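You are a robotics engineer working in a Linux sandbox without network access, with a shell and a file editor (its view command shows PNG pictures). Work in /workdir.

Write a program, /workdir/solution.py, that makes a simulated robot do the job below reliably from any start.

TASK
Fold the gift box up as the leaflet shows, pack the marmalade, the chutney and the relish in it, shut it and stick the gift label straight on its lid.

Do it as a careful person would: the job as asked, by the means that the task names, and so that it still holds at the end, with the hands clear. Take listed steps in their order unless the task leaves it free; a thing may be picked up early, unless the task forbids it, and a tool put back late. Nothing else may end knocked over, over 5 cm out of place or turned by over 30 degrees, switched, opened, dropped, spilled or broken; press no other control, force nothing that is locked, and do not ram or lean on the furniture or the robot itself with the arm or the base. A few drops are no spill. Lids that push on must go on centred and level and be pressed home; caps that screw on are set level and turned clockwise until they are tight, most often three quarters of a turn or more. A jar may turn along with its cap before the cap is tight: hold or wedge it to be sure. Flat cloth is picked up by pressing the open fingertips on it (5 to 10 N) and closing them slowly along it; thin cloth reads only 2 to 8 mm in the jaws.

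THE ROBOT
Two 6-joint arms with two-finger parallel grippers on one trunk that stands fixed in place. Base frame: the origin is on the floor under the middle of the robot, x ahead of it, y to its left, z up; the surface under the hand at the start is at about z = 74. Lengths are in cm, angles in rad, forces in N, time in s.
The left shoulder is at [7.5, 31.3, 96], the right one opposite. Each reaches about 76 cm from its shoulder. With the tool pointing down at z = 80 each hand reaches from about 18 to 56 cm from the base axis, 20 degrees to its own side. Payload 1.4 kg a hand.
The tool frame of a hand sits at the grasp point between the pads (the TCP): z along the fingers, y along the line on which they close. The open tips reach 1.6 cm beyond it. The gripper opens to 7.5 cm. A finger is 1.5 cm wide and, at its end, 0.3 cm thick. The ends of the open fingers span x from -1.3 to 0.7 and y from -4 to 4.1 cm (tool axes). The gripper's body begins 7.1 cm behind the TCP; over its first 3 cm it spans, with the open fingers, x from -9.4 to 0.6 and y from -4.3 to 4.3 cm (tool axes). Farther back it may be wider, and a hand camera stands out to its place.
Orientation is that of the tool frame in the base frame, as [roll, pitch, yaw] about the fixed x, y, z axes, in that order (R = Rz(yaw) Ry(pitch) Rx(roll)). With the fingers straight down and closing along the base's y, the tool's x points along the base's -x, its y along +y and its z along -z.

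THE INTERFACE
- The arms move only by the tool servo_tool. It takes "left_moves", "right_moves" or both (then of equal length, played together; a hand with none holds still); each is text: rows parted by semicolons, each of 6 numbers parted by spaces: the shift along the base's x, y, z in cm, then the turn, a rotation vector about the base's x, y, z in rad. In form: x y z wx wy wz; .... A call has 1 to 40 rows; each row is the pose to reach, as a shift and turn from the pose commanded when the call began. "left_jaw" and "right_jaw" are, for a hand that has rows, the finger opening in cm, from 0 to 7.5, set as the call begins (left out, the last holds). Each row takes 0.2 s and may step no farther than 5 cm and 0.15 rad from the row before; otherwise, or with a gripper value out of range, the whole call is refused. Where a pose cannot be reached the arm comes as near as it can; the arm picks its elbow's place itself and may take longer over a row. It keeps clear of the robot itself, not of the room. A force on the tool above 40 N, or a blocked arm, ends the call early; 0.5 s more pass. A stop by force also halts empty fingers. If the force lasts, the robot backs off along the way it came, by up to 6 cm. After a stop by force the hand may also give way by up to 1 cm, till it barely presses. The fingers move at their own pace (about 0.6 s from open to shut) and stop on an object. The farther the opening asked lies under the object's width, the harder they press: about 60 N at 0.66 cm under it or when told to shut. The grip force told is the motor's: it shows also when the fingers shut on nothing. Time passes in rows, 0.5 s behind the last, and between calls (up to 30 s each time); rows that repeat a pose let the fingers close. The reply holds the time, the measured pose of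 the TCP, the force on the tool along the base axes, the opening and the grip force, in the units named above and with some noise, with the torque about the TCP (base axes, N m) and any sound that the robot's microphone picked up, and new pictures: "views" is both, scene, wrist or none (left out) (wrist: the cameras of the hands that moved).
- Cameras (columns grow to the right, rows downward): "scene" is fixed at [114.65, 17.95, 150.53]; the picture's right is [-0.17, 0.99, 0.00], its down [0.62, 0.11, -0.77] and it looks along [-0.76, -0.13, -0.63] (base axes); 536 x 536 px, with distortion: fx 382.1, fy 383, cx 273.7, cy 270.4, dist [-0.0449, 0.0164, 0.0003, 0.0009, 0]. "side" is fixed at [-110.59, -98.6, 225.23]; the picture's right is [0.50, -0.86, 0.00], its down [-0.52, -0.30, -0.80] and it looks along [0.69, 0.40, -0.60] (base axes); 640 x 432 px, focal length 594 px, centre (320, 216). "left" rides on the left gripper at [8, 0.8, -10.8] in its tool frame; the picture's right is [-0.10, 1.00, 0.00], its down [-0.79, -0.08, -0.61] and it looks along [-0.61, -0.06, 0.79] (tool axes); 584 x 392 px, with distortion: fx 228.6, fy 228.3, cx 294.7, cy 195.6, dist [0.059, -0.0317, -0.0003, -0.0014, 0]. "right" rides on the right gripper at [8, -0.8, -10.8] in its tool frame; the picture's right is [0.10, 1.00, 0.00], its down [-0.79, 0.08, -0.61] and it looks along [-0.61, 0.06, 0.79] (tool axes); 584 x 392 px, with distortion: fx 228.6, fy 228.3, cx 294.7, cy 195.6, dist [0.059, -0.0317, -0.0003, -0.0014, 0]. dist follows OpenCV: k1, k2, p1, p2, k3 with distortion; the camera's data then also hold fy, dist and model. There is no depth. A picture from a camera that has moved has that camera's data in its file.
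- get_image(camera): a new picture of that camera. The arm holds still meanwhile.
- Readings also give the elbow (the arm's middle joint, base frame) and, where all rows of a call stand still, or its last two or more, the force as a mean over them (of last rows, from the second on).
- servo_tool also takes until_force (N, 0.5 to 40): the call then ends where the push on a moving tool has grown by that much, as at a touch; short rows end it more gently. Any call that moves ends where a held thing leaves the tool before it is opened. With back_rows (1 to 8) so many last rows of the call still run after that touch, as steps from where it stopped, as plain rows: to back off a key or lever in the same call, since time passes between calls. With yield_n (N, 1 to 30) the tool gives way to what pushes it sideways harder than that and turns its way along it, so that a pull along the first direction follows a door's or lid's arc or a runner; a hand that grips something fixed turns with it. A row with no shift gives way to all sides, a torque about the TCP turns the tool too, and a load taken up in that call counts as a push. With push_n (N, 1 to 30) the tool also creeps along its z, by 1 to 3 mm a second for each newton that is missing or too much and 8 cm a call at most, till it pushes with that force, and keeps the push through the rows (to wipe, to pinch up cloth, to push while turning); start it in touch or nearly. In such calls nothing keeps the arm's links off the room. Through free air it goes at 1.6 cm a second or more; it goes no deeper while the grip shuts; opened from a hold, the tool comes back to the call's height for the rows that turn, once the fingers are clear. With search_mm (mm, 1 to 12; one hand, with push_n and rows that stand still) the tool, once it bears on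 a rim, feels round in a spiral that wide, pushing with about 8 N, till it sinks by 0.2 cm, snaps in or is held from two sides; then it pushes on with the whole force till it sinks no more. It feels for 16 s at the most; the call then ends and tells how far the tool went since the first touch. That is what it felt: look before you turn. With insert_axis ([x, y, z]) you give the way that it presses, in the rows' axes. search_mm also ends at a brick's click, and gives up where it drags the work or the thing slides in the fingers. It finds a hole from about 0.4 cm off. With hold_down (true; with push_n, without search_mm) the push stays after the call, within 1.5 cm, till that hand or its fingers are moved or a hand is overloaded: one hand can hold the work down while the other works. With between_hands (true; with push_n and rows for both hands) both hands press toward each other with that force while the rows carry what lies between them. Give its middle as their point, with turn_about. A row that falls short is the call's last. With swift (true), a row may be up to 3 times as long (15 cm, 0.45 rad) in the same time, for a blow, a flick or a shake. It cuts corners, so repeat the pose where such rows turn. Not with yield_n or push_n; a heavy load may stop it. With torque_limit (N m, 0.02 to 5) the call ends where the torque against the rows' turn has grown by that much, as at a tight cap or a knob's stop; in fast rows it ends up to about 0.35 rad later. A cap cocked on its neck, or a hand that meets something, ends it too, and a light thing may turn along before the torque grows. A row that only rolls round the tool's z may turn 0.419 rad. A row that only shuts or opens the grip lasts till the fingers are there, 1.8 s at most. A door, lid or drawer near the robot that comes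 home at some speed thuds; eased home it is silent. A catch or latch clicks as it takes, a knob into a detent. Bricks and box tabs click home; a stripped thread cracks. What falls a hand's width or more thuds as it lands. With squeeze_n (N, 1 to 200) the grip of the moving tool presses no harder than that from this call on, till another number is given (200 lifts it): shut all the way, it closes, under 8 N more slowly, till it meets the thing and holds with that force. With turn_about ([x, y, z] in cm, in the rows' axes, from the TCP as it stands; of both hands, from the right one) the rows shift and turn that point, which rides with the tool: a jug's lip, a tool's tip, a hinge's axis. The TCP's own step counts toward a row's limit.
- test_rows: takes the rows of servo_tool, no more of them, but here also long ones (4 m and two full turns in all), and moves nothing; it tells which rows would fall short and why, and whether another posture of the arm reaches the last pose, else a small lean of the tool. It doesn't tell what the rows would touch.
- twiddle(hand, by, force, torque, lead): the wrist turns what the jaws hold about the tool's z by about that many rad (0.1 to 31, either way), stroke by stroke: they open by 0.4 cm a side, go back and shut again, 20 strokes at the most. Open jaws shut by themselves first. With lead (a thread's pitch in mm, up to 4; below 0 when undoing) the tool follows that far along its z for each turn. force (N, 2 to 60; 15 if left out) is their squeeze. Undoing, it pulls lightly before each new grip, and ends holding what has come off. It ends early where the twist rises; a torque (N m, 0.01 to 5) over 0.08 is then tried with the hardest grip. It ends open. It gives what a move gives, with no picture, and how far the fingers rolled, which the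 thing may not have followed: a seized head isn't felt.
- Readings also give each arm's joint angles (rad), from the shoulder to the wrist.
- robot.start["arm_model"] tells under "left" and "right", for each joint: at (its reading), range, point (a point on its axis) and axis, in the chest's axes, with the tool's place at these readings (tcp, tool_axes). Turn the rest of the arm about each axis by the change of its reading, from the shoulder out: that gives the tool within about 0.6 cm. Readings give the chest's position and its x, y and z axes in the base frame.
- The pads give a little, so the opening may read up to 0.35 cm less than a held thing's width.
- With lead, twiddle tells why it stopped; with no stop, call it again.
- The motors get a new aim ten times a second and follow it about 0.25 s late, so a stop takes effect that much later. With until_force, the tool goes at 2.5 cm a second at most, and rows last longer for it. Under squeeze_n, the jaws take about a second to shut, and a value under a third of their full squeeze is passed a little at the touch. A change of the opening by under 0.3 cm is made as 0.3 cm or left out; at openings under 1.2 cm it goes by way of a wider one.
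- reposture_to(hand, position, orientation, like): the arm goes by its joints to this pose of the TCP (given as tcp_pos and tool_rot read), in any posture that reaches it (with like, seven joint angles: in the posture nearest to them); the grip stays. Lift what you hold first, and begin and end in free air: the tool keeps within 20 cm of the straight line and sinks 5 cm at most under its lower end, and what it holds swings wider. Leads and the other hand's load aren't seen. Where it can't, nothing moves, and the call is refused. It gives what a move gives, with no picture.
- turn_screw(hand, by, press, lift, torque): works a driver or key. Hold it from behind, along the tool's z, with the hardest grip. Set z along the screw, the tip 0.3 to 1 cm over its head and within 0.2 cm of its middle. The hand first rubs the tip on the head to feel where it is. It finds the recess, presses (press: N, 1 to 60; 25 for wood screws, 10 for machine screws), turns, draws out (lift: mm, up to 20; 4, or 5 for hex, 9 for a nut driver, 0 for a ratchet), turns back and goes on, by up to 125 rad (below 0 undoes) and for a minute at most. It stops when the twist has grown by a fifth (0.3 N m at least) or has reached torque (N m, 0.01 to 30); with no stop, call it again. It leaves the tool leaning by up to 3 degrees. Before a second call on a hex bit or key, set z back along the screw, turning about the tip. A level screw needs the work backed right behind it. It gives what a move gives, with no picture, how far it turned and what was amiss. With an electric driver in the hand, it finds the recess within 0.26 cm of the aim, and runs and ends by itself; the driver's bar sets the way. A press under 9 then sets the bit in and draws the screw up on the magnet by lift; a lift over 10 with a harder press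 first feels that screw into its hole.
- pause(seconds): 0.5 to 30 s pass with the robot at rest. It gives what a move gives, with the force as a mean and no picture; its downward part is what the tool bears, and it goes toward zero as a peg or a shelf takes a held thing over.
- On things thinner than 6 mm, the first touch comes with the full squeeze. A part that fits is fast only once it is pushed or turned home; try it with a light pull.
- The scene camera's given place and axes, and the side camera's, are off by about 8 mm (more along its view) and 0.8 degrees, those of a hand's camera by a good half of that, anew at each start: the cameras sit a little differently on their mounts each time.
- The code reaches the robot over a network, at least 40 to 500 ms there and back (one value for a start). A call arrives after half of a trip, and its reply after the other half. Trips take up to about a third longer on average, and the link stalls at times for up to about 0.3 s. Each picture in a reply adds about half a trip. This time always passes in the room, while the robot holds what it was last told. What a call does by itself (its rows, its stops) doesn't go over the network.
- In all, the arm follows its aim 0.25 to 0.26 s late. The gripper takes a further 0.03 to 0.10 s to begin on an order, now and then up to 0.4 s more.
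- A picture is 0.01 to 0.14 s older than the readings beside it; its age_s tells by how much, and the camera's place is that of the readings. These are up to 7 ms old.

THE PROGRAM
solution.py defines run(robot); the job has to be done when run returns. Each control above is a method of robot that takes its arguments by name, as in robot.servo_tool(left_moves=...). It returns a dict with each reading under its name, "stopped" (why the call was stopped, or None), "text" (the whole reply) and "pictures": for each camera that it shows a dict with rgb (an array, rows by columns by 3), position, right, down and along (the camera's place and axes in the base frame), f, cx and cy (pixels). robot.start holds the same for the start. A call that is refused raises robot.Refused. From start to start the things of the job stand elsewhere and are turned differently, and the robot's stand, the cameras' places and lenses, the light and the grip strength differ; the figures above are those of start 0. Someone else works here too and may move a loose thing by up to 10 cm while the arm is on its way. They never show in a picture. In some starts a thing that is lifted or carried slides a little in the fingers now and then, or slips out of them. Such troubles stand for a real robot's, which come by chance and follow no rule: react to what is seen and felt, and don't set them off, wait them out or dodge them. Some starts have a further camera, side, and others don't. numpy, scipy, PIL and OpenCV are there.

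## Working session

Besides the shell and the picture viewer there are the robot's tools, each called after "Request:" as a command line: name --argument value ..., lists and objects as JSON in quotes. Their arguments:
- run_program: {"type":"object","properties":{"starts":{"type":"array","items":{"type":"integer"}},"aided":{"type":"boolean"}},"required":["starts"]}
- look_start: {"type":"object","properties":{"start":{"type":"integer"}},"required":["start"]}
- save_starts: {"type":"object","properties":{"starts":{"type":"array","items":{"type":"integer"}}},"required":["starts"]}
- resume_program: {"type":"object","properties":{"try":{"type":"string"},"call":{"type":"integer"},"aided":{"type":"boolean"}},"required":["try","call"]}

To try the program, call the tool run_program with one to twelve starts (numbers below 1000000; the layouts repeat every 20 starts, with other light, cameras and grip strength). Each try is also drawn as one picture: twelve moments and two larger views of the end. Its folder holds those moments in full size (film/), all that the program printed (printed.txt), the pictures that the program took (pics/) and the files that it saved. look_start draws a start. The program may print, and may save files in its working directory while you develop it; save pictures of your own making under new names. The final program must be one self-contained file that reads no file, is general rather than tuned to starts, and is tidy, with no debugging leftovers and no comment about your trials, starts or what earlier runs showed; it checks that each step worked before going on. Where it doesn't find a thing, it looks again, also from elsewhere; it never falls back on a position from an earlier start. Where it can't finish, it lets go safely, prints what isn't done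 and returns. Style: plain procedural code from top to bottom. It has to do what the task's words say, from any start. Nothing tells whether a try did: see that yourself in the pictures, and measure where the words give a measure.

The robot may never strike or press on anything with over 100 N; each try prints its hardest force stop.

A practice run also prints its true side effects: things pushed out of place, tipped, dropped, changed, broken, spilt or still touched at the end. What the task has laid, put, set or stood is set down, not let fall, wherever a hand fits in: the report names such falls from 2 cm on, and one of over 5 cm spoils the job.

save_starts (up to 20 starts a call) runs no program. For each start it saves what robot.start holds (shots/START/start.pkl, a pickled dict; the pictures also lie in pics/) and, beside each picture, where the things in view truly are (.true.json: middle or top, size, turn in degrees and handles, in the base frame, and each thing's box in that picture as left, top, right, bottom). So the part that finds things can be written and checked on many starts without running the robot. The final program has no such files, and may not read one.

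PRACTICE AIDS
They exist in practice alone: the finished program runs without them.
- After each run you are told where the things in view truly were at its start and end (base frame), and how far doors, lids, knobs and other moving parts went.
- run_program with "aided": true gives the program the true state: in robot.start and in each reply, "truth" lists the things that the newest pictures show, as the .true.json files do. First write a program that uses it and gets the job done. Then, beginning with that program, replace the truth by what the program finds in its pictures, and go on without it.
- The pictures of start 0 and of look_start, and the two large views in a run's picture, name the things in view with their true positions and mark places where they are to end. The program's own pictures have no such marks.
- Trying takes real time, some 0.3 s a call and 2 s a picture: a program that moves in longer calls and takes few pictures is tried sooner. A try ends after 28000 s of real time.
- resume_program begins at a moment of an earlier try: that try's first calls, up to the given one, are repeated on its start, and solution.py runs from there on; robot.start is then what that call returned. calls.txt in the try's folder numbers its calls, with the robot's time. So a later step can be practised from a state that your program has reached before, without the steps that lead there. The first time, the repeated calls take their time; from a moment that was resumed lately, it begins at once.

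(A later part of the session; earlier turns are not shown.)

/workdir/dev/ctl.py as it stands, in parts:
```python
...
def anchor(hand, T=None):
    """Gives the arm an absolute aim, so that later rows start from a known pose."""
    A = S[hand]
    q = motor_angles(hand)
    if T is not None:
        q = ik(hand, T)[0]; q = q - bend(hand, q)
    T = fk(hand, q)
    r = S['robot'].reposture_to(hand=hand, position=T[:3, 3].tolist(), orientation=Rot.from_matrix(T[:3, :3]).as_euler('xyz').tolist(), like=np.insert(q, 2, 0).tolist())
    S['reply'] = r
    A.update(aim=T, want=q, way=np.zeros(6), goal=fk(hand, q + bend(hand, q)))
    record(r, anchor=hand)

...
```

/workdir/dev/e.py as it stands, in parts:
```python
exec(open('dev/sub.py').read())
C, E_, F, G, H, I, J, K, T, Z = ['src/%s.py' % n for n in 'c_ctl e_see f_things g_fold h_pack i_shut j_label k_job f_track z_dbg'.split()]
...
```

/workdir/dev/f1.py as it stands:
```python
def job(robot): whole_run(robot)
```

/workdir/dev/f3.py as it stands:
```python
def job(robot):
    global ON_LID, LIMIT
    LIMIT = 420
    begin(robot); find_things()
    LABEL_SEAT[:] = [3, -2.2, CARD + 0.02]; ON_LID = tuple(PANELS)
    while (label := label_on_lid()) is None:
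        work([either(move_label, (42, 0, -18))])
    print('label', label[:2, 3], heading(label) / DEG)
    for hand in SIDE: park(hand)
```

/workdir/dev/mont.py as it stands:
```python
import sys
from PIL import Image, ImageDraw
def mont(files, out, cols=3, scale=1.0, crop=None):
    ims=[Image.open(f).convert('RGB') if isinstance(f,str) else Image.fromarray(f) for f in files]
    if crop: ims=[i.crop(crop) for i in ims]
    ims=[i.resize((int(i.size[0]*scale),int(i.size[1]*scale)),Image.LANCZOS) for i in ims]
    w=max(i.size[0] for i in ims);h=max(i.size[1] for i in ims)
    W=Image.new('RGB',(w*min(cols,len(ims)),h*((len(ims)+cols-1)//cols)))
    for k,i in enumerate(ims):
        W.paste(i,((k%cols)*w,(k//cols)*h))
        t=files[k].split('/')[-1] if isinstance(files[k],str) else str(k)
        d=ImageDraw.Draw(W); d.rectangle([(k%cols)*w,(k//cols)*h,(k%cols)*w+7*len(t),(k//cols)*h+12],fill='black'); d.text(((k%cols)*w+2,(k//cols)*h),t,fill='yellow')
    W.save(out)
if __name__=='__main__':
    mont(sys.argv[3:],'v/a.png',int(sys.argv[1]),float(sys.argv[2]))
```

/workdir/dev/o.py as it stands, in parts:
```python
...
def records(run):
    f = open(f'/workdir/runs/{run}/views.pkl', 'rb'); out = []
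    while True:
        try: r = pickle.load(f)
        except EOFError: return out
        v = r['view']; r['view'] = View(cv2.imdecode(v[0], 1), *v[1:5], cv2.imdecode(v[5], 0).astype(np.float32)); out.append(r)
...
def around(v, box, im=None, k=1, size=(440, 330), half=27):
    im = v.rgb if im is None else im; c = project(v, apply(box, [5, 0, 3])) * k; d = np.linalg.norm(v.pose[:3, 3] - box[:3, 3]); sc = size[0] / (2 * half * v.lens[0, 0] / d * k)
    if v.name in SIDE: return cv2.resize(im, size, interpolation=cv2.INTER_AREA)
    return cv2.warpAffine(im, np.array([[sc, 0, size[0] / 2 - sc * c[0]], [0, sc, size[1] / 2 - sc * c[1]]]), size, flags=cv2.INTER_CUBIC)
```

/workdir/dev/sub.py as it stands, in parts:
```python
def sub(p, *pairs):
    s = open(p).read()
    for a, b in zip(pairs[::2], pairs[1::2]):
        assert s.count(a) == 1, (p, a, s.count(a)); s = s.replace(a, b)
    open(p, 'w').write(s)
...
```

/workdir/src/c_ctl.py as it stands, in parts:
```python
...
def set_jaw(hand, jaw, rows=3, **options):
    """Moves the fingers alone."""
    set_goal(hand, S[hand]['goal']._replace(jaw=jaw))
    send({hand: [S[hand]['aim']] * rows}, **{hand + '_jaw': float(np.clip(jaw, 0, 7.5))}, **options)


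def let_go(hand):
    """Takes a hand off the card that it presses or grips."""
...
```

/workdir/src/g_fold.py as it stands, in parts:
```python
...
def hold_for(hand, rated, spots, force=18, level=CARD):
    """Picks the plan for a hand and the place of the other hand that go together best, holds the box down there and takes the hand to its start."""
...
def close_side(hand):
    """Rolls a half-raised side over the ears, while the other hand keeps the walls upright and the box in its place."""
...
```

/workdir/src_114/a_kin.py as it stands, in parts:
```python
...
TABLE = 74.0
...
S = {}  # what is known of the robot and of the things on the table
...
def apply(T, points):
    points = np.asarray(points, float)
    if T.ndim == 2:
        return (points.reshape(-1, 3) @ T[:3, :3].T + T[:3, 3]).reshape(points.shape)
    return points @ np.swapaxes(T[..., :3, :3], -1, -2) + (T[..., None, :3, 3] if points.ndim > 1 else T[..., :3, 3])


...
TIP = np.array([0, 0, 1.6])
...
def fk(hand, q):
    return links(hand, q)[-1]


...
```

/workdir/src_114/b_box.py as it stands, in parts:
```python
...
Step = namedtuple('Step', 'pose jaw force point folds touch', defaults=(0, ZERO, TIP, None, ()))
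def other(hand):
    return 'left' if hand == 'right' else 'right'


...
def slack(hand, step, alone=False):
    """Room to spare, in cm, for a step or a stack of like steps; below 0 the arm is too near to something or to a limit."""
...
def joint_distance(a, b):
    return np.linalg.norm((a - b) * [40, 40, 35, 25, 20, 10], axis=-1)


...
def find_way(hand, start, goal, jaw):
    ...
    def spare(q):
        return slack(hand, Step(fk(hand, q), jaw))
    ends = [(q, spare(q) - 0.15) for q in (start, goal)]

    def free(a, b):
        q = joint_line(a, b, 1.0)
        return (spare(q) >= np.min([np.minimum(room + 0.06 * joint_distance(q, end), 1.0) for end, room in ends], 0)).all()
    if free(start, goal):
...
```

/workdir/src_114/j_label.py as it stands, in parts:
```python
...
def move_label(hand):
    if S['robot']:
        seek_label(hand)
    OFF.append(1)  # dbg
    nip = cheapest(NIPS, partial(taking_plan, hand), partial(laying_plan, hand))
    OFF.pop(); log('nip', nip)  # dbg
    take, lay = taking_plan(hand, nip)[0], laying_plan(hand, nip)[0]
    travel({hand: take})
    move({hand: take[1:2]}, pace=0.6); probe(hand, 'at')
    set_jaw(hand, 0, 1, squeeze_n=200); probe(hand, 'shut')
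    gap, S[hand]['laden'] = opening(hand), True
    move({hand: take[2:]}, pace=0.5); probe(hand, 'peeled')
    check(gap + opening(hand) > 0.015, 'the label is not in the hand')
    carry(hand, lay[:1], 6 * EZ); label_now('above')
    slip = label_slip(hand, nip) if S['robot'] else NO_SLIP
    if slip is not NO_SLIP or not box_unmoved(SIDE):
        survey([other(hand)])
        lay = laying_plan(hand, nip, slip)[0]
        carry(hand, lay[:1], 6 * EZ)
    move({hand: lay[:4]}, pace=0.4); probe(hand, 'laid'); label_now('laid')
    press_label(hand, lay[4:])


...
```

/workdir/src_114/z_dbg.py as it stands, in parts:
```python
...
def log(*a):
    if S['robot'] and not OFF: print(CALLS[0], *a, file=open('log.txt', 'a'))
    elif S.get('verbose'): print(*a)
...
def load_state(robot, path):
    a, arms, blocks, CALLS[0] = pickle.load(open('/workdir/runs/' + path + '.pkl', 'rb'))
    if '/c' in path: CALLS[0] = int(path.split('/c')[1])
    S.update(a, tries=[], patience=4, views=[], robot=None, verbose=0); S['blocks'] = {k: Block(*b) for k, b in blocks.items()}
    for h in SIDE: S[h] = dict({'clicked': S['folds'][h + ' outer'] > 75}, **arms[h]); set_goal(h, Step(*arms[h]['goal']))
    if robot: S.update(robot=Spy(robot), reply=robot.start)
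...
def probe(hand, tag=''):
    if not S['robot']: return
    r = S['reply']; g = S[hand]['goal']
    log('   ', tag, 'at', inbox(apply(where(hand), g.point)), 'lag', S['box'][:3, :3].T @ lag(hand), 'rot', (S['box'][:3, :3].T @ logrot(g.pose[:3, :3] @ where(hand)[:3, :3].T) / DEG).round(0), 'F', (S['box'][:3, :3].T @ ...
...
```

```bash
cd /workdir && python3 - <<'EOF'
exec(open('dev/sub.py').read())
sub('src/b_box.py', '''        return slack(hand, Step(fk(hand, q), jaw))
''', '''        T = fk(hand, q)
        return np.stack([slack(hand, Step(T, jaw)), (apply(T, TIP)[..., 2] - TABLE) / 2.5], -1)
''', "room + 0.06 * joint_distance(q, end), 1.0)", "room + 0.06 * joint_distance(q, end)[:, None], 1.0)")
sub('src/j_label.py', '''    set_jaw(hand, 0, 1, squeeze_n=200); probe(hand, 'shut')
''', '''    set_jaw(hand, 0, 1, squeeze_n=20); probe(hand, 'soft')
    set_jaw(hand, 0, 1, squeeze_n=200); probe(hand, 'shut')
''')
EOF
./mk dev/f1.py; cat dr; cat dev/dry2.py; ls runs/114_start57 runs/114_start61 | tr '\n' ' '; ls dev/f*.py dev/r*.py; cat mk2; cat go
```

```text
#!/bin/bash
cd /workdir; export OMP_NUM_THREADS=1; timeout 570 python3 dev/dry.py $1 > /tmp/a 2>&1 & timeout 570 python3 dev/dry.py $2 > /tmp/b 2>&1; wait; cat /tmp/a /tmp/b | sed -E 's/ \[[-0-9 ]+\] /m/g; s/[pj]\.[lr];//g; s/_[a-z]*\././g; s/there is no room on the table to go on//; s/e\.([lr]);/\1;/g' | cut -c1-300
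import sys; sys.path.insert(0, '/workdir')
args = sys.argv[1:]; __name__ = 'x'
exec(open('dev/dry.py').read())
for a in args:
    load_state(None, a); NOTES[:] = ['x x']; t = time.time(); e = 'OK'
    try: main()
    except Trouble as x: e = 'FAIL %s / %s' % (x, S['why'])
    print(a, e, '%.0fs' % (time.time() - t), ';'.join(' '.join(n.split()) for n in NOTES[1:9]), flush=True)
runs/114_start57: c112.pkl c126.pkl c144.pkl c178.pkl c196.pkl c215.pkl c233.pkl c247.pkl c266.pkl c289.pkl c344.pkl c367.pkl c399.pkl c49.pkl c67.pkl c86.pkl calls.txt film film.png log.txt pics printed.txt solution.py views.pkl  runs/114_start61: c100.pkl c119.pkl c138.pkl c157.pkl c175.pkl c189.pkl c208.pkl c234.pkl c252.pkl c270.pkl c288.pkl c306.pkl c320.pkl c338.pkl c356.pkl c374.pkl c388.pkl c402.pkl c416.pkl c430.pkl c444.pkl c458.pkl c472.pkl c486.pkl c49.pkl c500.pkl c514.pkl c63.pkl c81.pkl calls.txt film film.png log.txt pics printed.txt solution.py views.pkl dev/f1.py
dev/f2.py
dev/f3.py
dev/fmap.py
dev/fshow.py
dev/reg.py
dev/ro.py
dev/rs.py
dev/rs2.py
dev/rs3.py
#!/bin/bash
cd /workdir; cat src/[a-y]_*.py src/z_dbg.py "$@" > solution.py; python3 -c "import solution"
#!/bin/bash
# ./go dev/fX.py 040_start9/c68 [off]
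cd /workdir; (cat src/[a-y]_*.py src/z_dbg.py dev/h.py $1; echo "FROM = '$2'"; echo "def run(robot): resume(robot, job)") > solution.py; python3 -c "import solution"
if [ -n "$3" ]; then python3 -c "
import solution as s
s.offline('$2'); s.save_state=lambda n:0
try: s.job()
except s.Trouble as e: print('TROUBLE',e)"; fi
```

```bash
cd /workdir && export OMP_NUM_THREADS=1; cat > dev/t12.py <<'EOF'
import sys; sys.path.insert(0, '/workdir')
exec(open('dev/o.py').read())
import re
def sb(hand, steps):
    let_go(other(hand))
    try: hold_for(hand, [(steps, 0)], [(x, 10.85) for x in (-2, 0, 2)], 12, 0)
    except Trouble as e: print('  NO', e)
s.stand_by = sb
for f in sorted(glob.glob('runs/11[34]_start*/log.txt')):
    run = f.split('/')[1]; t = open(f).read()
    m = [m for m in re.finditer(r'(\d+) ## \d+s close_side (.) \n\d+ +take the box', t)]
    if not m: continue
    call = int(m[0][1]); c = max(int(p.split('/c')[-1][:-4]) for p in glob.glob(f'runs/{run}/c[0-9]*.pkl') if int(p.split('/c')[-1][:-4]) <= call)
    load_state(None, f'{run}/c{c}'); hand = 'left' if m[0][2] == 'l' else 'right'
    import io, contextlib
    o = io.StringIO(); S['verbose'] = 1
    with contextlib.redirect_stdout(o): close_side(hand)
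    print(run, c, o.getvalue().strip().split('\n')[-1][:70])
EOF
python3 dev/t12.py
```

```text
113_start26 423   hold l 0.19 (0.0 10.7 0.1 z+1-5-7 x-9-3+0) (0.0 -9.5 5.6 z+4+0-8 x-8
113_start28 429   hold l 0.17 (2.1 10.7 0.1 z+2-5-7 x-8-3+0) (-0.0 -9.5 5.6 z+4-0-8 x-
113_start29 450   hold l 0.18 (-1.9 10.7 0.1 z+5-4-7 x-8-1-4) (0.0 -9.5 5.6 z+3+0-9 x-
113_start32 436   hold l 0.14 (0.1 10.7 0.1 z+3-5-7 x-8-4+0) (1.0 -9.5 5.6 z+5-0-7 x-7
113_start35 455   hold l 0.11 (-1.9 10.7 0.1 z+3-4-7 x-7-6+0) (0.0 -9.5 5.6 z+4-0-8 x-
113_start36 496   hold l 0.04 (-1.9 10.7 0.1 z+5-4-7 x-8-1-4) (0.0 -9.5 5.6 z+4-0-8 x-
113_start37 362   hold l 0.14 (2.1 10.7 0.1 z+3-5-7 x-8-4+0) (-0.0 -9.5 5.6 z+4+0-8 x-
113_start38 502   hold l 0.14 (-1.9 10.7 0.1 z+3-5-7 x-8-5+0) (0.0 -9.5 5.6 z+4-0-8 x-
113_start40 494   hold l 0.14 (2.1 10.7 0.1 z+3-5-7 x-8-4+0) (0.0 -9.5 5.6 z+3+0-9 x-9
113_start42 586   hold r 0.14 (-2.0 -10.7 0.1 z+1+5-7 x-7+5+2) (-0.0 9.5 5.6 z+4+0-8 x
113_start43 663   hold l 0.14 (-0.0 10.7 0.1 z-0-4-8 x-8-4+2) (0.0 -9.5 5.6 z+4-0-8 x-
113_start44 553   hold l 0.14 (2.1 10.7 0.1 z+3-5-7 x-8-4+0) (0.0 -9.5 5.6 z+4-0-8 x-8
114_start45 407   hold l 0.17 (-1.9 10.7 0.1 z+2-5-7 x-8-3+0) (0.0 -9.5 5.6 z+4+0-8 x-
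114_start47 467   hold l 0.01 (-1.9 10.8 0.1 z+3-4-8 x-5-7+2) (0.0 -9.5 5.6 z+3-0-9 x-
114_start49 468   hold l 0.18 (-1.9 10.7 0.1 z+5-4-7 x-8-1-4) (-0.0 -9.5 5.6 z+4+0-8 x
114_start50 512   hold r 0.19 (-2.0 -10.7 0.1 z+2+5-7 x-9+3-0) (0.0 9.5 5.6 z+3+0-9 x-
114_start51 549   hold l 0.14 (-1.9 10.7 0.1 z+3-5-7 x-8-5+0) (0.0 -9.5 5.6 z+4-0-8 x-
114_start52 464   hold l 0.14 (-1.9 10.7 0.1 z+3-5-7 x-8-5+0) (0.0 -9.5 5.6 z+4+0-8 x-
114_start53 442   hold l 0.14 (-1.9 10.7 0.1 z+3-5-7 x-8-4+0) (0.0 -9.5 5.6 z+3+0-9 x-
114_start54 461   hold l 0.14 (0.1 10.7 0.1 z+3-5-7 x-8-5+0) (-0.0 -9.5 5.6 z+4-0-8 x-
114_start57 367   hold l 0.15 (2.1 10.7 0.1 z+2-5-7 x-8-4+0) (0.0 -9.5 5.6 z+4-0-8 x-8
114_start59 504   hold l 0.14 (2.1 10.7 0.1 z+3-5-7 x-8-4+0) (-0.0 -9.5 5.6 z+3+0-9 x-
```

```bash
cd /workdir && echo "def job(): fold_box()" > dev/f3.py && ./go dev/f3.py 114_start57/c367
```

```text
(no output)
```

Request:
resume_program --try "114_start57" --call 367 --aided true

```text
start 57: the program ran to its end; ended at 807 s after 51 calls; force stops 0; side effects: none; picture: runs/115_start57/film.png
truly, at the start (base frame, cm): gift box middle [42.2, -15.8, 74.1], turned -94.0 degrees; marmalade middle [56.8, 11.1, 76.7], turned 46.0 degrees; gift box inside top [42.6, -15.8, 74.3], turned -94.0 degrees; chutney middle [50.1, 15.8, 76.7], turned 55.0 degrees; relish middle [43.5, 20.6, 76.7], turned 64.0 degrees; gift label middle [40.4, -52.9, 81.5], turned -121.0 degrees; gift box front wall middle [33.4, -15.1, 74.1], turned to 0.0 degrees (shut 90.0, open 0.0); gift box right front ear middle [32.6, -27.1, 74.1], turned to -0.0 degrees (shut 90.0, open 0.0); gift box right outer wall middle [41.2, -28.9, 74.1], turned to -0.0 degrees (shut 90.0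, open 0.0); gift box right wall top middle [40.9, -32.4, 74.1], turned to 0.0 degrees (shut 90.0, open 0.0); gift box left front ear middle [34.4, -3.2, 74.1], turned to -0.0 degrees (shut 90.0, open 0.0); gift box back wall middle [51.1, -16.5, 74.1], turned to -0.0 degrees (shut 90.0, open 0.0); gift box right inner wall middle [40.7, -36.0, 74.1], turned to 0.0 degrees (shut 90.0, open 0.0); gift box right back ear middle [50.0, -28.4, 74.1], turned to 0.0 degrees (shut 90.0, open 0.0); gift box left outer wall middle [43.2, -2.7, 74.1], turned to -0.0 degrees (shut 90.0, open 0.0); gift box left wall top middle [43.5, 0.8, 74.1], turned to 0.0 degrees (shut 90.0, open 0.0)
truly, at the end (base frame, cm): gift box middle [38.3, -13.3, 74.1], turned -85.0 degrees; marmalade middle [56.8, 11.1, 76.7], turned 46.0 degrees; gift box inside top [38.7, -13.3, 74.3], turned -85.0 degrees; chutney middle [50.1, 15.8, 76.7], turned 55.0 degrees; relish middle [43.5, 20.6, 76.7], turned 64.0 degrees; gift label middle [40.4, -52.9, 81.5], turned -121.0 degrees; gift box left lid wing middle [44.4, -1.6, 85.9], turned to 0.0 degrees (shut 90.0, open 0.0); gift box tuck flap middle [47.9, -12.5, 93.9], turned to -3.3 degrees (shut 90.0, open 0.0); gift box right lid wing middle [46.4, -23.8, 85.9], turned to 0.1 degrees (shut 90.0, open 0.0); gift box left wall top middle [37.4, -3.9, 80.7], turned to 90.3 degrees (shut 90.0, open 0.0); gift box lid middle [45.4, -12.7, 85.9], turned to -17.0 degrees (shut 90.0, open 0.0); gift box right wall top middle [39.2, -22.8, 80.6], turned to 90.5 degrees (shut 90.0, open 0.0); gift box left outer wall middle [37.4, -3.5, 77.4], turned to 89.6 degrees (shut 90.0, open 0.0); gift box left inner wall middle [37.5, -4.2, 77.5], turned to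 89.1 degrees (shut 90.0, open 0.0); gift box right outer wall middle [39.2, -23.2, 77.4], turned to 89.6 degrees (shut 90.0, open 0.0); gift box right front ear middle [36.0, -23.1, 77.3], turned to 89.5 degrees (shut 90.0, open 0.0)
truly, parts that move: gift box front wall turns from 90 (shut) to 0 (open) degrees: 0 at the start, 0 to 138.2 on the way, 89.3 at the end; gift box right front ear turns from 90 (shut) to 0 (open) degrees: -0 at the start, -6.7 to 158.5 on the way, 89.5 at the end; gift box right outer wall turns from 90 (shut) to 0 (open) degrees: -0 at the start, -0 to 90.5 on the way, 89.6 at the end; gift box right wall top turns from 90 (shut) to 0 (open) degrees: 0 at the start, -0.5 to 94.1 on the way, 90.5 at the end; gift box left front ear turns from 90 (shut) to 0 (open) degrees: -0 at the start, -6.7 to 169.2 on the way, 89.5 at the end; gift box back wall turns from 90 (shut) to 0 (open) degrees: -0 at the start, -0 to 91.1 on the way, 90.8 at the end; gift box right inner wall turns from 90 (shut) to 0 (open) degrees: 0 at the start, 0 to 124.6 on the way, 88.9 at the end; gift box right back ear turns from 90 (shut) to 0 (open) degrees: 0 at the start, -1.3 to 163.5 on the way, 89.5 at the end
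real 367 cpu 8 jobs 1
```

```bash
cd /workdir; ./lg 115 57 200
```

```text
367 ## 720s close_side r 
367 take the box l 1.81 (0.0 9.5 3.4 z+4-0-8 x-8-0-4)
371 glance 0.49 [-0.11 0.09]
373 wall at [0.1 9.43 3.52] lag [-0.1 0.06 -0.08] rot [0. 0. -0.] F [0. 0. 2.] gap 0.9 37.1
379 ## > q0.58 38 -14 2 (0.0 -0.1 -0) 
379 roll its side over r 0.80 (-0.0 -13.8 6.3 z+4+6-6 x-8+3-3)
382 at [-0.15 -9.76 3.46] lag [0.15 -0.46 0.18] rot [-1. -0. 0.] F [-2. -2. 3.] gap 4.43 0.9
383 38 -14 4 (0.1 0.2 2) ri=115(28) ro=90(32) rt=19(0) tilt 0
384 at [-0.17 -9.82 3.47] lag [0.17 -0.14 0.37] rot [0. -0. -1.] F [1. 2. -5.] gap 0.85 38.6
386 hold l 0.15 (2.1 10.7 0.1 z+2-5-7 x-8-4+0)
390 glance 0.56 [0.58 0.02]
392 at [-0.24 -10.2 5.59] lag [0.24 0.03 0.05] rot [-0. -1. 0.] F [-2. -1. 0.] gap 1.44 0.8
393 at [0.08 -10. 5.71] lag [-0.08 0.04 -0.07] rot [0. 0. -0.] F [2. 1. 1.] gap 0.82 38.0
394 at [0.05 -9.03 5.38] lag [-0.05 -0.93 -0.04] rot [-6. -0. 1.] F [-7. -11. 15.] gap 1.25 55.9
395 !! heard: click, click
395 at [-0.41 -9.32 4.98] lag [0.41 -0.64 0.36] rot [-6. -2. 1.] F [-7. -12. 17.] gap 2.3 55.6
399 at [-0.03 -10.03 5.52] lag [0.03 -0.14 0.12] rot [-0. -0. -1.] F [4. 0. -2.] gap 1.22 0.8
400 at [-0.02 -9.92 5.49] lag [0.02 -0.04 0.15] rot [0. -0. -0.] F [3. 2. 1.] gap 0.83 42.1
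401 !! heard: click, click
401 at [0.29 -8.96 5.5 ] lag [-0.29 -1. -0.16] rot [-6. 0. 1.] F [-6. -12. 15.] gap 1.31 56.5
402 at [-0.08 -9.23 5.24] lag [0.08 -0.73 0.1 ] rot [-6. -1. 0.] F [-7. -12. 19.] gap 2.26 55.9
402 at [-0.08 -9.23 5.24] lag [0.08 -0.73 0.1 ] rot [-6. -1. 0.] F [-7. -12. 19.] gap 2.26 55.9
403 38 -12 2 (0.1 1.2 -0) ri=86(28) ro=90(32) rt=94(0) tilt 11
418 ## > q0.55 39 -13 5 (0.6 0.4 3) 
418 {'servo_tool': (29, 317), 'left': (3, 6), 'scene': (6, 11), 'side': (4, 6), 'reposture_to': (7, 19), 'right': (2, 3)}
```

```bash
cd /workdir && python3 - <<'EOF'
exec(open('dev/o.py').read())
R = [r for r in records('115_start57') if r['call'] == 403]
r = R[0]; im = around(r['view'], r['box'], size=(640, 480), half=22)
Image.fromarray(im).save('/tmp/v1.png')
for n, t in r['truth'].items():
    if 'box' in n: print(n, t['centre'], t.get('tilt'))
EOF
```

```text
gift box [38.0, -12.5, 75.2] 11Traceback (most recent call last):
  File "<stdin>", line 6, in <module>
KeyError: 'centre'
```

View /tmp/v1.png

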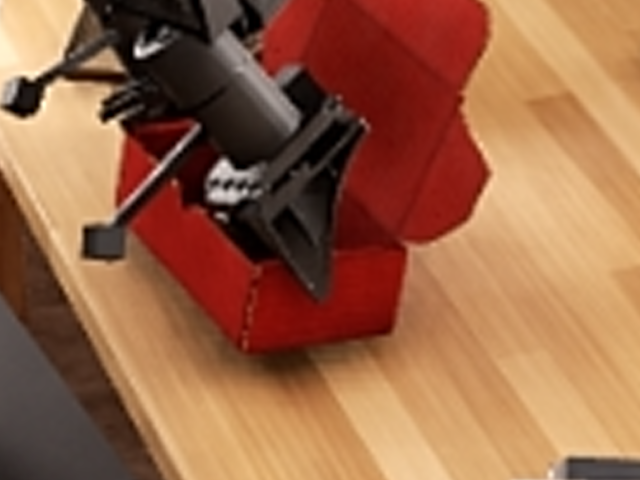

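```bash
cd /workdir && ./mk dev/f1.py && python3 -m pyflakes solution.py 2>/dev/null | head; cat dev/dry.py | head -40; time ./dr "0" "1"; sed -n '/^def seek_jar/,$p' src/f_things.py
```

```text
# kinematic dry run of the whole job on layouts
import sys; sys.path.insert(0, '/workdir')
exec(open('dev/o.py').read()); exec(open('dev/world.py').read())
import time
def setup(i):
    vs = start_views(i); B, blocks, L = world(i); S['box'] = B
    s.calibrate_arms = lambda: [v._replace(pose=B @ g[0]) for v in vs for g in [sight_blank(v)] if g]; s.calibrate_cameras = list; s.seek_jar = lambda *a: 0; s.look_at = lambda *a: s.calibrate_arms()[0]
    S['robot'] = None; find_things(); NOTES.clear(); survey()
s.label_on_lid = lambda: np.eye(4) if NOTES[-1].startswith('move_label') else None
_w = s.work
def w(jobs):
    _w(jobs)
    for n in NAMES[1:]: S['folds'][n] = np.float64(S['folds'][n])
    for n in PANELS: S['most'][n] = max(S['most'][n], S['folds'][n])
    if not any(map(locked, SIDE)):
        for n, a in (('front', 63), ('back', 52)):
            if S['folds'][n] > a: S['folds'][n] = (S['folds'][n] + a) / 2
    if len(NOTES) > 45: raise Trouble('loop')
s.work = w
if __name__ == '__main__':
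  for i in map(int, sys.argv[1:]):
    setup(i); t = time.time(); e = 'OK'
    try: main()
    except Trouble as x: e = 'FAIL %s / %s' % (x, S['why']); save_state('runs/dry%d' % i)
    print(i, e, '%.0fs' % (time.time() - t), ';'.join(' '.join(n.split())[4:].replace('c0.8 ', '') if n[:5] == 'move ' else n if n[0] == 'T' else n.split()[0][:7].replace('pinch_u', 'p').replace('fold_ea', 'e').replace('move_ja', 'j') + '.' + n.split()[1] for n in NOTES), flush=True)
0 OK 34s raisl;mn0;sweep.l;l;l;r;r;raisl;closl;raisr;closr;creasl;shut.l;move.r
1 OK 54s mn0;sweep.r;mn0;raisl;r;r;mn0;l;l;mn3;raisr;closr;mn5;raisl;closl;mn0;creasl;shut.l;move.r
def seek_jar(hand, name):
    """Looks from above for a jar, from farther off too if need be, and for the tray and the other jars."""
    top, views = S['blocks'][name].pose[:3, 3], []
    for away, spread in [([-2, 0, 23], 13), ([-8, 8 * SIDE[hand], 34], 25), ([2, -10 * SIDE[hand], 34], 35)]:
        views.append(look_at(hand, top, away))
        tray, fit = find_tray(views, S['blocks']['tray'].pose); log('tray', fit, (tray - S['blocks']['tray'].pose)[:2, 3])
        if fit > 0.5:
            note_tray(tray)
        found = {jar: find_jar(views, jar, S['blocks'][jar].pose[:2, 3], spread) for jar in JARS if not packed(jar)}
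        log('jars', *[(jar[0], seen[:2, 3] - TRUTH[jar]['centre'][:2] if jar in TRUTH else '', round(fit, 2)) for jar, (seen, fit) in found.items()])
        for jar, (seen, fit) in found.items():
            if fit > 0.5:
                note_jar(jar, seen[:2, 3])
        if found[name][1] > 0.5:
            return
    raise Trouble('the %s is not to be found' % name)


def find_things():
    """Finds the blank and what stands round it, with further looks over the table as long as something is in doubt."""
    views = calibrate_arms() + calibrate_cameras()
    for aside in (0, 35, 20):
        if aside:
            views += [look_at(hand, S['box'][:3, 3] + [12, s * aside, 0], [-10, 0, 36]) for hand, s in SIDE.items()]
        (leaflet, relish, label), fits = zip(find_leaflet(views), find_green_lid(views), find_feeder(views)); log('things', np.array(fits))
        if np.greater(fits, [0.45, 0.55, 0.55]).all():
            break
    check(min(fits[1:]) > 0.4, 'the jars or the label are not to be found')
    tray = find_tray(views, relish)[0]
    S.update(seen=card_state(), blocks={'leaflet': Block(leaflet @ pose(turn(EY, 26 * DEG), ZERO), [-0.5, -22, 0], [16, 22, 32])})
    note_tray(tray)
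    note_label(label)
    for name in JARS:
        note_jar(name, find_jar(views, name, tray[:2, 3], 12)[0][:2, 3])
    seek_jar('left' if tray[1, 3] > 0 else 'right', JARS[1])
    feet = [(S['box'], OUTLINE), (leaflet, rectangle(0, 10, 21)), (tray, TRAY), (label, rectangle(-1, 9.5, 5.8))]
    S['table'] = hull(np.concatenate([corners @ T[:2, :2].T + T[:2, 3] for T, corners in feet]))


real	0m55.873s
user	1m27.256s
sys	0m2.424s
```

```bash
cd /workdir && rm -rf src_116 && cp -r src src_116
```

```text
(no output)
```

Request:
run_program --starts '[55,56,58,60,62,64,66,68,72,77,81,83]' --aided true

```text
start 55: the program ran to its end; ended at 1408 s after 723 calls; force stops 0; side effects: none; picture: runs/116_start55/film.png
truly, at the start (base frame, cm): gift box middle [27.1, -14.3, 74.1], turned -84.0 degrees; marmalade middle [51.4, 4.2, 76.7], turned -50.0 degrees; gift box inside top [27.5, -14.3, 74.3], turned -84.0 degrees; chutney middle [56.8, 10.4, 76.7], turned -41.0 degrees; relish middle [62.2, 16.6, 76.7], turned -32.0 degrees; gift label middle [24.3, -63.2, 81.5], turned -93.0 degrees; gift box right back ear middle [37.1, -25.2, 74.1], turned to 0.0 degrees (shut 90.0, open 0.0); gift box right outer wall middle [28.5, -27.3, 74.1], turned to -0.0 degrees (shut 90.0, open 0.0); gift box right wall top middle [28.9, -30.9, 74.1], turned to 0.0 degrees (shut 90.0, open 0.0); gift box right inner wall middle [29.3, -34.4, 74.1], turned to 0.0 degrees (shut 90.0, open 0.0); gift box right lid wing middle [45.8, -23.4, 74.1], turned to 0.0 degrees (shut 90.0, open 0.0); gift box right front ear middle [19.7, -27.2, 74.1], turned to -0.0 degrees (shut 90.0, open 0.0); gift box back wall middle [35.9, -13.3, 74.1], turned to -0.0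 degrees (shut 90.0, open 0.0); gift box lid middle [44.6, -12.3, 74.1], turned to -0.0 degrees (shut 90.0, open 0.0); gift box front wall middle [18.2, -15.3, 74.1], turned to 0.0 degrees (shut 90.0, open 0.0); gift box tuck flap middle [52.9, -11.4, 74.1], turned to -0.0 degrees (shut 90.0, open 0.0)
truly, at the end (base frame, cm): gift label middle [42.3, -9.2, 80.6], turned -71.0 degrees; gift box right wall top middle [44.5, -15.7, 80.6], turned to 92.0 degrees (shut 90.0, open 0.0); label feeder middle [28.4, -63.4, 77.7], turned -93.0 degrees; gift box right outer wall middle [44.6, -16.0, 77.4], turned to 89.6 degrees (shut 90.0, open 0.0); gift box right inner wall middle [44.4, -15.3, 77.4], turned to 87.4 degrees (shut 90.0, open 0.0); gift box right lid wing middle [44.2, -14.3, 78.1], turned to 103.1 degrees (shut 90.0, open 0.0); gift box front wall middle [36.0, -8.5, 77.4], turned to 89.2 degrees (shut 90.0, open 0.0); gift box tuck flap middle [36.3, -8.4, 77.3], turned to 88.3 degrees (shut 90.0, open 0.0); gift box lid middle [41.5, -6.6, 80.4], turned to 91.3 degrees (shut 90.0, open 0.0); gift box left wall top middle [38.3, 2.3, 80.7], turned to 88.0 degrees (shut 90.0, open 0.0); gift box leaflet middle [68.4, -31.7, 87.3], turned -100.0 degrees; gift box left outer wall middle [38.2, 2.7, 77.4], turned to 89.6 degrees (shut 90.0, open 0.0); gift box left inner wall middle [38.5, 2.0, 77.5], turned to 91.3 degrees (shut 90.0, open 0.0); gift box back wall middle [46.7, -4.8, 77.4], turned to 91.2 degrees (shut 90.0, open 0.0); gift box left lid wing middle [38.9, 1.1, 78.1], turned to 103.1 degrees (shut 90.0, open 0.0)
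truly, parts that move: gift box right back ear turns from 90 (shut) to 0 (open) degrees: 0 at the start, -0.3 to 159.8 on the way, 89.5 at the end; gift box right outer wall turns from 90 (shut) to 0 (open) degrees: -0 at the start, -0.1 to 90.5 on the way, 89.6 at the end; gift box right wall top turns from 90 (shut) to 0 (open) degrees: 0 at the start, 0 to 97.3 on the way, 92 at the end; gift box right inner wall turns from 90 (shut) to 0 (open) degrees: 0 at the start, 0 to 106.8 on the way, 87.4 at the end; gift box right lid wing turns from 90 (shut) to 0 (open) degrees: 0 at the start, 0 to 172 on the way, 103.1 at the end; gift box right front ear turns from 90 (shut) to 0 (open) degrees: -0 at the start, -4.2 to 167.8 on the way, 89.5 at the end; gift box back wall turns from 90 (shut) to 0 (open) degrees: -0 at the start, -0 to 91.2 on the way, 91.2 at the end; gift box lid turns from 90 (shut) to 0 (open) degrees: -0 at the start, -46.5 to 91.5 on the way, 91.3 at the end
real 4783 cpu 346 jobs 33

start 56: the program ran to its end; ended at 2027 s after 906 calls; force stops 1, the hardest at 45 N; side effects: none; picture: runs/116_start56/film.png
truly, at the start (base frame, cm): gift box middle [26.5, -10.5, 74.1], turned -57.0 degrees; marmalade middle [30.4, 32.7, 76.7], turned -153.0 degrees; gift box inside top [26.8, -10.3, 74.3], turned -57.0 degrees; chutney middle [35.3, 26.1, 76.7], turned -144.0 degrees; relish middle [40.2, 19.5, 76.7], turned -135.0 degrees; gift label middle [25.3, -48.1, 81.5], turned -62.0 degrees; gift box right outer wall middle [33.6, -21.5, 74.1], turned to -0.0 degrees (shut 90.0, open 0.0); gift box back wall middle [34.0, -5.6, 74.1], turned to -0.0 degrees (shut 90.0, open 0.0); gift box right back ear middle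 [40.4, -15.8, 74.1], turned to 0.0 degrees (shut 90.0, open 0.0); gift box front wall middle [19.1, -15.3, 74.1], turned to 0.0 degrees (shut 90.0, open 0.0); gift box right wall top middle [35.6, -24.5, 74.1], turned to 0.0 degrees (shut 90.0, open 0.0); gift box right front ear middle [25.7, -25.3, 74.1], turned to -0.0 degrees (shut 90.0, open 0.0); gift box left lid wing middle [35.2, 8.4, 74.1], turned to 0.0 degrees (shut 90.0, open 0.0); gift box right inner wall middle [37.5, -27.4, 74.1], turned to 0.0 degrees (shut 90.0, open 0.0); gift box left back ear middle [27.3, 4.3, 74.1], turned to 0.0 degrees (shut 90.0, open 0.0); jar tray middle [35.3, 26.1, 74.6], turned -144.0 degrees
truly, at the end (base frame, cm): gift label middle [42.1, -3.4, 80.6], turned -86.0 degrees; gift box right wall top middle [42.4, -10.3, 80.6], turned to 90.9 degrees (shut 90.0, open 0.0); gift box left wall top middle [40.6, 8.7, 80.7], turned to 88.3 degrees (shut 90.0, open 0.0); gift box right lid wing middle [42.3, -8.9, 78.1], turned to 103.2 degrees (shut 90.0, open 0.0); gift box right inner wall middle [42.3, -9.9, 77.4], turned to 88.4 degrees (shut 90.0, open 0.0); gift box right outer wall middle [42.4, -10.6, 77.4], turned to 89.6 degrees (shut 90.0, open 0.0); gift box lid middle [41.5, -0.8, 80.4], turned to 91.3 degrees (shut 90.0, open 0.0); gift box left lid wing middle [40.9, 7.3, 78.1], turned to 103.2 degrees (shut 90.0, open 0.0); gift box left outer wall middle [40.6, 9.0, 77.4], turned to 89.6 degrees (shut 90.0, open 0.0); gift box left inner wall middle [40.6, 8.3, 77.5], turned to 91.0 degrees (shut 90.0, open 0.0); gift box front wall middle [35.8, -1.3, 77.4], turned to 89.3 degrees (shut 90.0, open 0.0); gift box tuck flap middle [36.1, -1.3, 77.3],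 turned to 88.3 degrees (shut 90.0, open 0.0); gift box back wall middle [47.0, -0.3, 77.4], turned to 91.1 degrees (shut 90.0, open 0.0); jar tray middle [35.3, 26.1, 74.6], turned -144.0 degrees; gift box leaflet middle [71.3, -20.8, 87.3], turned -94.0 degrees; label feeder middle [28.9, -46.2, 77.7], turned -62.0 degrees
truly, parts that move: gift box right outer wall turns from 90 (shut) to 0 (open) degrees: -0 at the start, -0.1 to 90.4 on the way, 89.6 at the end; gift box back wall turns from 90 (shut) to 0 (open) degrees: -0 at the start, -0 to 92.4 on the way, 91.1 at the end; gift box right back ear turns from 90 (shut) to 0 (open) degrees: 0 at the start, -1.9 to 163.6 on the way, 89.5 at the end; gift box front wall turns from 90 (shut) to 0 (open) degrees: 0 at the start, 0 to 140.5 on the way, 89.3 at the end; gift box right wall top turns from 90 (shut) to 0 (open) degrees: 0 at the start, -0.7 to 95.2 on the way, 90.9 at the end; gift box right front ear turns from 90 (shut) to 0 (open) degrees: -0 at the start, -11.1 to 167 on the way, 89.5 at the end; gift box left lid wing turns from 90 (shut) to 0 (open) degrees: 0 at the start, -1.5 to 172 on the way, 103.2 at the end; gift box right inner wall turns from 90 (shut) to 0 (open) degrees: 0 at the start, 0 to 110.4 on the way, 88.4 at the end
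GAVE UP  ['shut_lid l ', 'move_label r ']
real 6694 cpu 395 jobs 44

start 58: the program ran to its end; ended at 1145 s after 586 calls; force stops 0; side effects: none; picture: runs/116_start58/film.png
truly, at the start (base frame, cm): gift box middle [38.9, -18.5, 74.1], turned -80.0 degrees; marmalade middle [65.2, 6.8, 76.7], turned 83.0 degrees; gift box inside top [39.3, -18.4, 74.3], turned -80.0 degrees; chutney middle [57.1, 6.6, 76.7], turned 92.0 degrees; relish middle [48.9, 6.3, 76.7], turned 101.0 degrees; gift label middle [26.8, -61.5, 81.5], turned -101.0 degrees; gift box front wall middle [30.1, -19.9, 74.1], turned to 0.0 degrees (shut 90.0, open 0.0); gift box right front ear middle [32.3, -31.8, 74.1], turned to -0.0 degrees (shut 90.0, open 0.0); gift box right outer wall middle [41.1, -31.4, 74.1], turned to -0.0 degrees (shut 90.0, open 0.0); gift box right wall top middle [41.7, -34.9, 74.1], turned to 0.0 degrees (shut 90.0, open 0.0); gift box right inner wall middle [42.3, -38.4, 74.1], turned to 0.0 degrees (shut 90.0, open 0.0); gift box left front ear middle [28.2, -8.1, 74.1], turned to -0.0 degrees (shut 90.0, open 0.0); gift box back wall middle [47.7, -17.0, 74.1], turned to -0.0 degrees (shut 90.0, open 0.0); gift box right back ear middle [49.5, -28.8, 74.1], turned to 0.0 degrees (shut 90.0, open 0.0); gift box left outer wall middle [36.7, -5.5, 74.1], turned to -0.0 degrees (shut 90.0, open 0.0); gift box left wall top middle [36.1, -2.0, 74.1], turned to 0.0 degrees (shut 90.0, open 0.0)
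truly, at the end (base frame, cm): gift box middle [36.0, -2.8, 74.2], turned -88.0 degrees; marmalade middle [65.3, 6.9, 76.7], turned 83.0 degrees; gift box inside top [36.4, -2.8, 74.3], turned -88.0 degrees; chutney middle [57.1, 6.6, 76.7], turned 92.0 degrees; relish middle [48.9, 6.3, 76.7], turned 101.0 degrees; gift label middle [26.8, -61.5, 81.5], turned -101.0 degrees; gift box right inner wall middle [36.7, -20.0, 81.4], turned to 16.3 degrees (shut 90.0, open 0.0); gift box right wall top middle [36.6, -18.0, 78.5], turned to 1.2 degrees (shut 90.0, open 0.0); gift box left inner wall middle [35.2, 17.3, 74.9], turned to 12.9 degrees (shut 90.0, open 0.0); label feeder middle [30.7, -62.3, 77.7], turned -101.0 degrees; gift box right outer wall middle [36.5, -15.2, 76.2], turned to 39.3 degrees (shut 90.0, open 0.0); gift box right front ear middle [31.6, -12.5, 78.1], turned to 90.0 degrees (shut 90.0, open 0.0); gift box left wall top middle [35.4, 13.8, 74.2], turned to 0.4 degrees (shut 90.0, open 0.0); gift box right lid wing middle [49.3, -13.4, 83.8], turned to 0.1 degrees (shut 90.0, open 0.0); gift box right back ear middle [41.9, -12.2, 78.1], turned to 88.1 degrees (shut 90.0, open 0.0); gift box left outer wall middle [35.5, 10.3, 74.1], turned to -0.0 degrees (shut 90.0, open 0.0)
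truly, parts that move: gift box front wall turns from 90 (shut) to 0 (open) degrees: 0 at the start, 0 to 137.3 on the way, 62.9 at the end; gift box right front ear turns from 90 (shut) to 0 (open) degrees: -0 at the start, -4.5 to 171.6 on the way, 90 at the end; gift box right outer wall turns from 90 (shut) to 0 (open) degrees: -0 at the start, -0.1 to 74.7 on the way, 39.3 at the end; gift box right wall top turns from 90 (shut) to 0 (open) degrees: 0 at the start, -0.6 to 12.4 on the way, 1.2 at the end; gift box right inner wall turns from 90 (shut) to 0 (open) degrees: 0 at the start, 0 to 39.1 on the way, 16.3 at the end; gift box left front ear turns from 90 (shut) to 0 (open) degrees: -0 at the start, -4.4 to 154.6 on the way, 82.3 at the end; gift box back wall turns from 90 (shut) to 0 (open) degrees: -0 at the start, -0 to 110 on the way, 52.6 at the end; gift box right back ear turns from 90 (shut) to 0 (open) degrees: 0 at the start, -1.3 to 164.2 on the way, 88.1 at the end
Not done: folding the box, packing the jars, shutting the box, sticking the label on straight (a step has failed again and again).
real 3478 cpu 271 jobs 36

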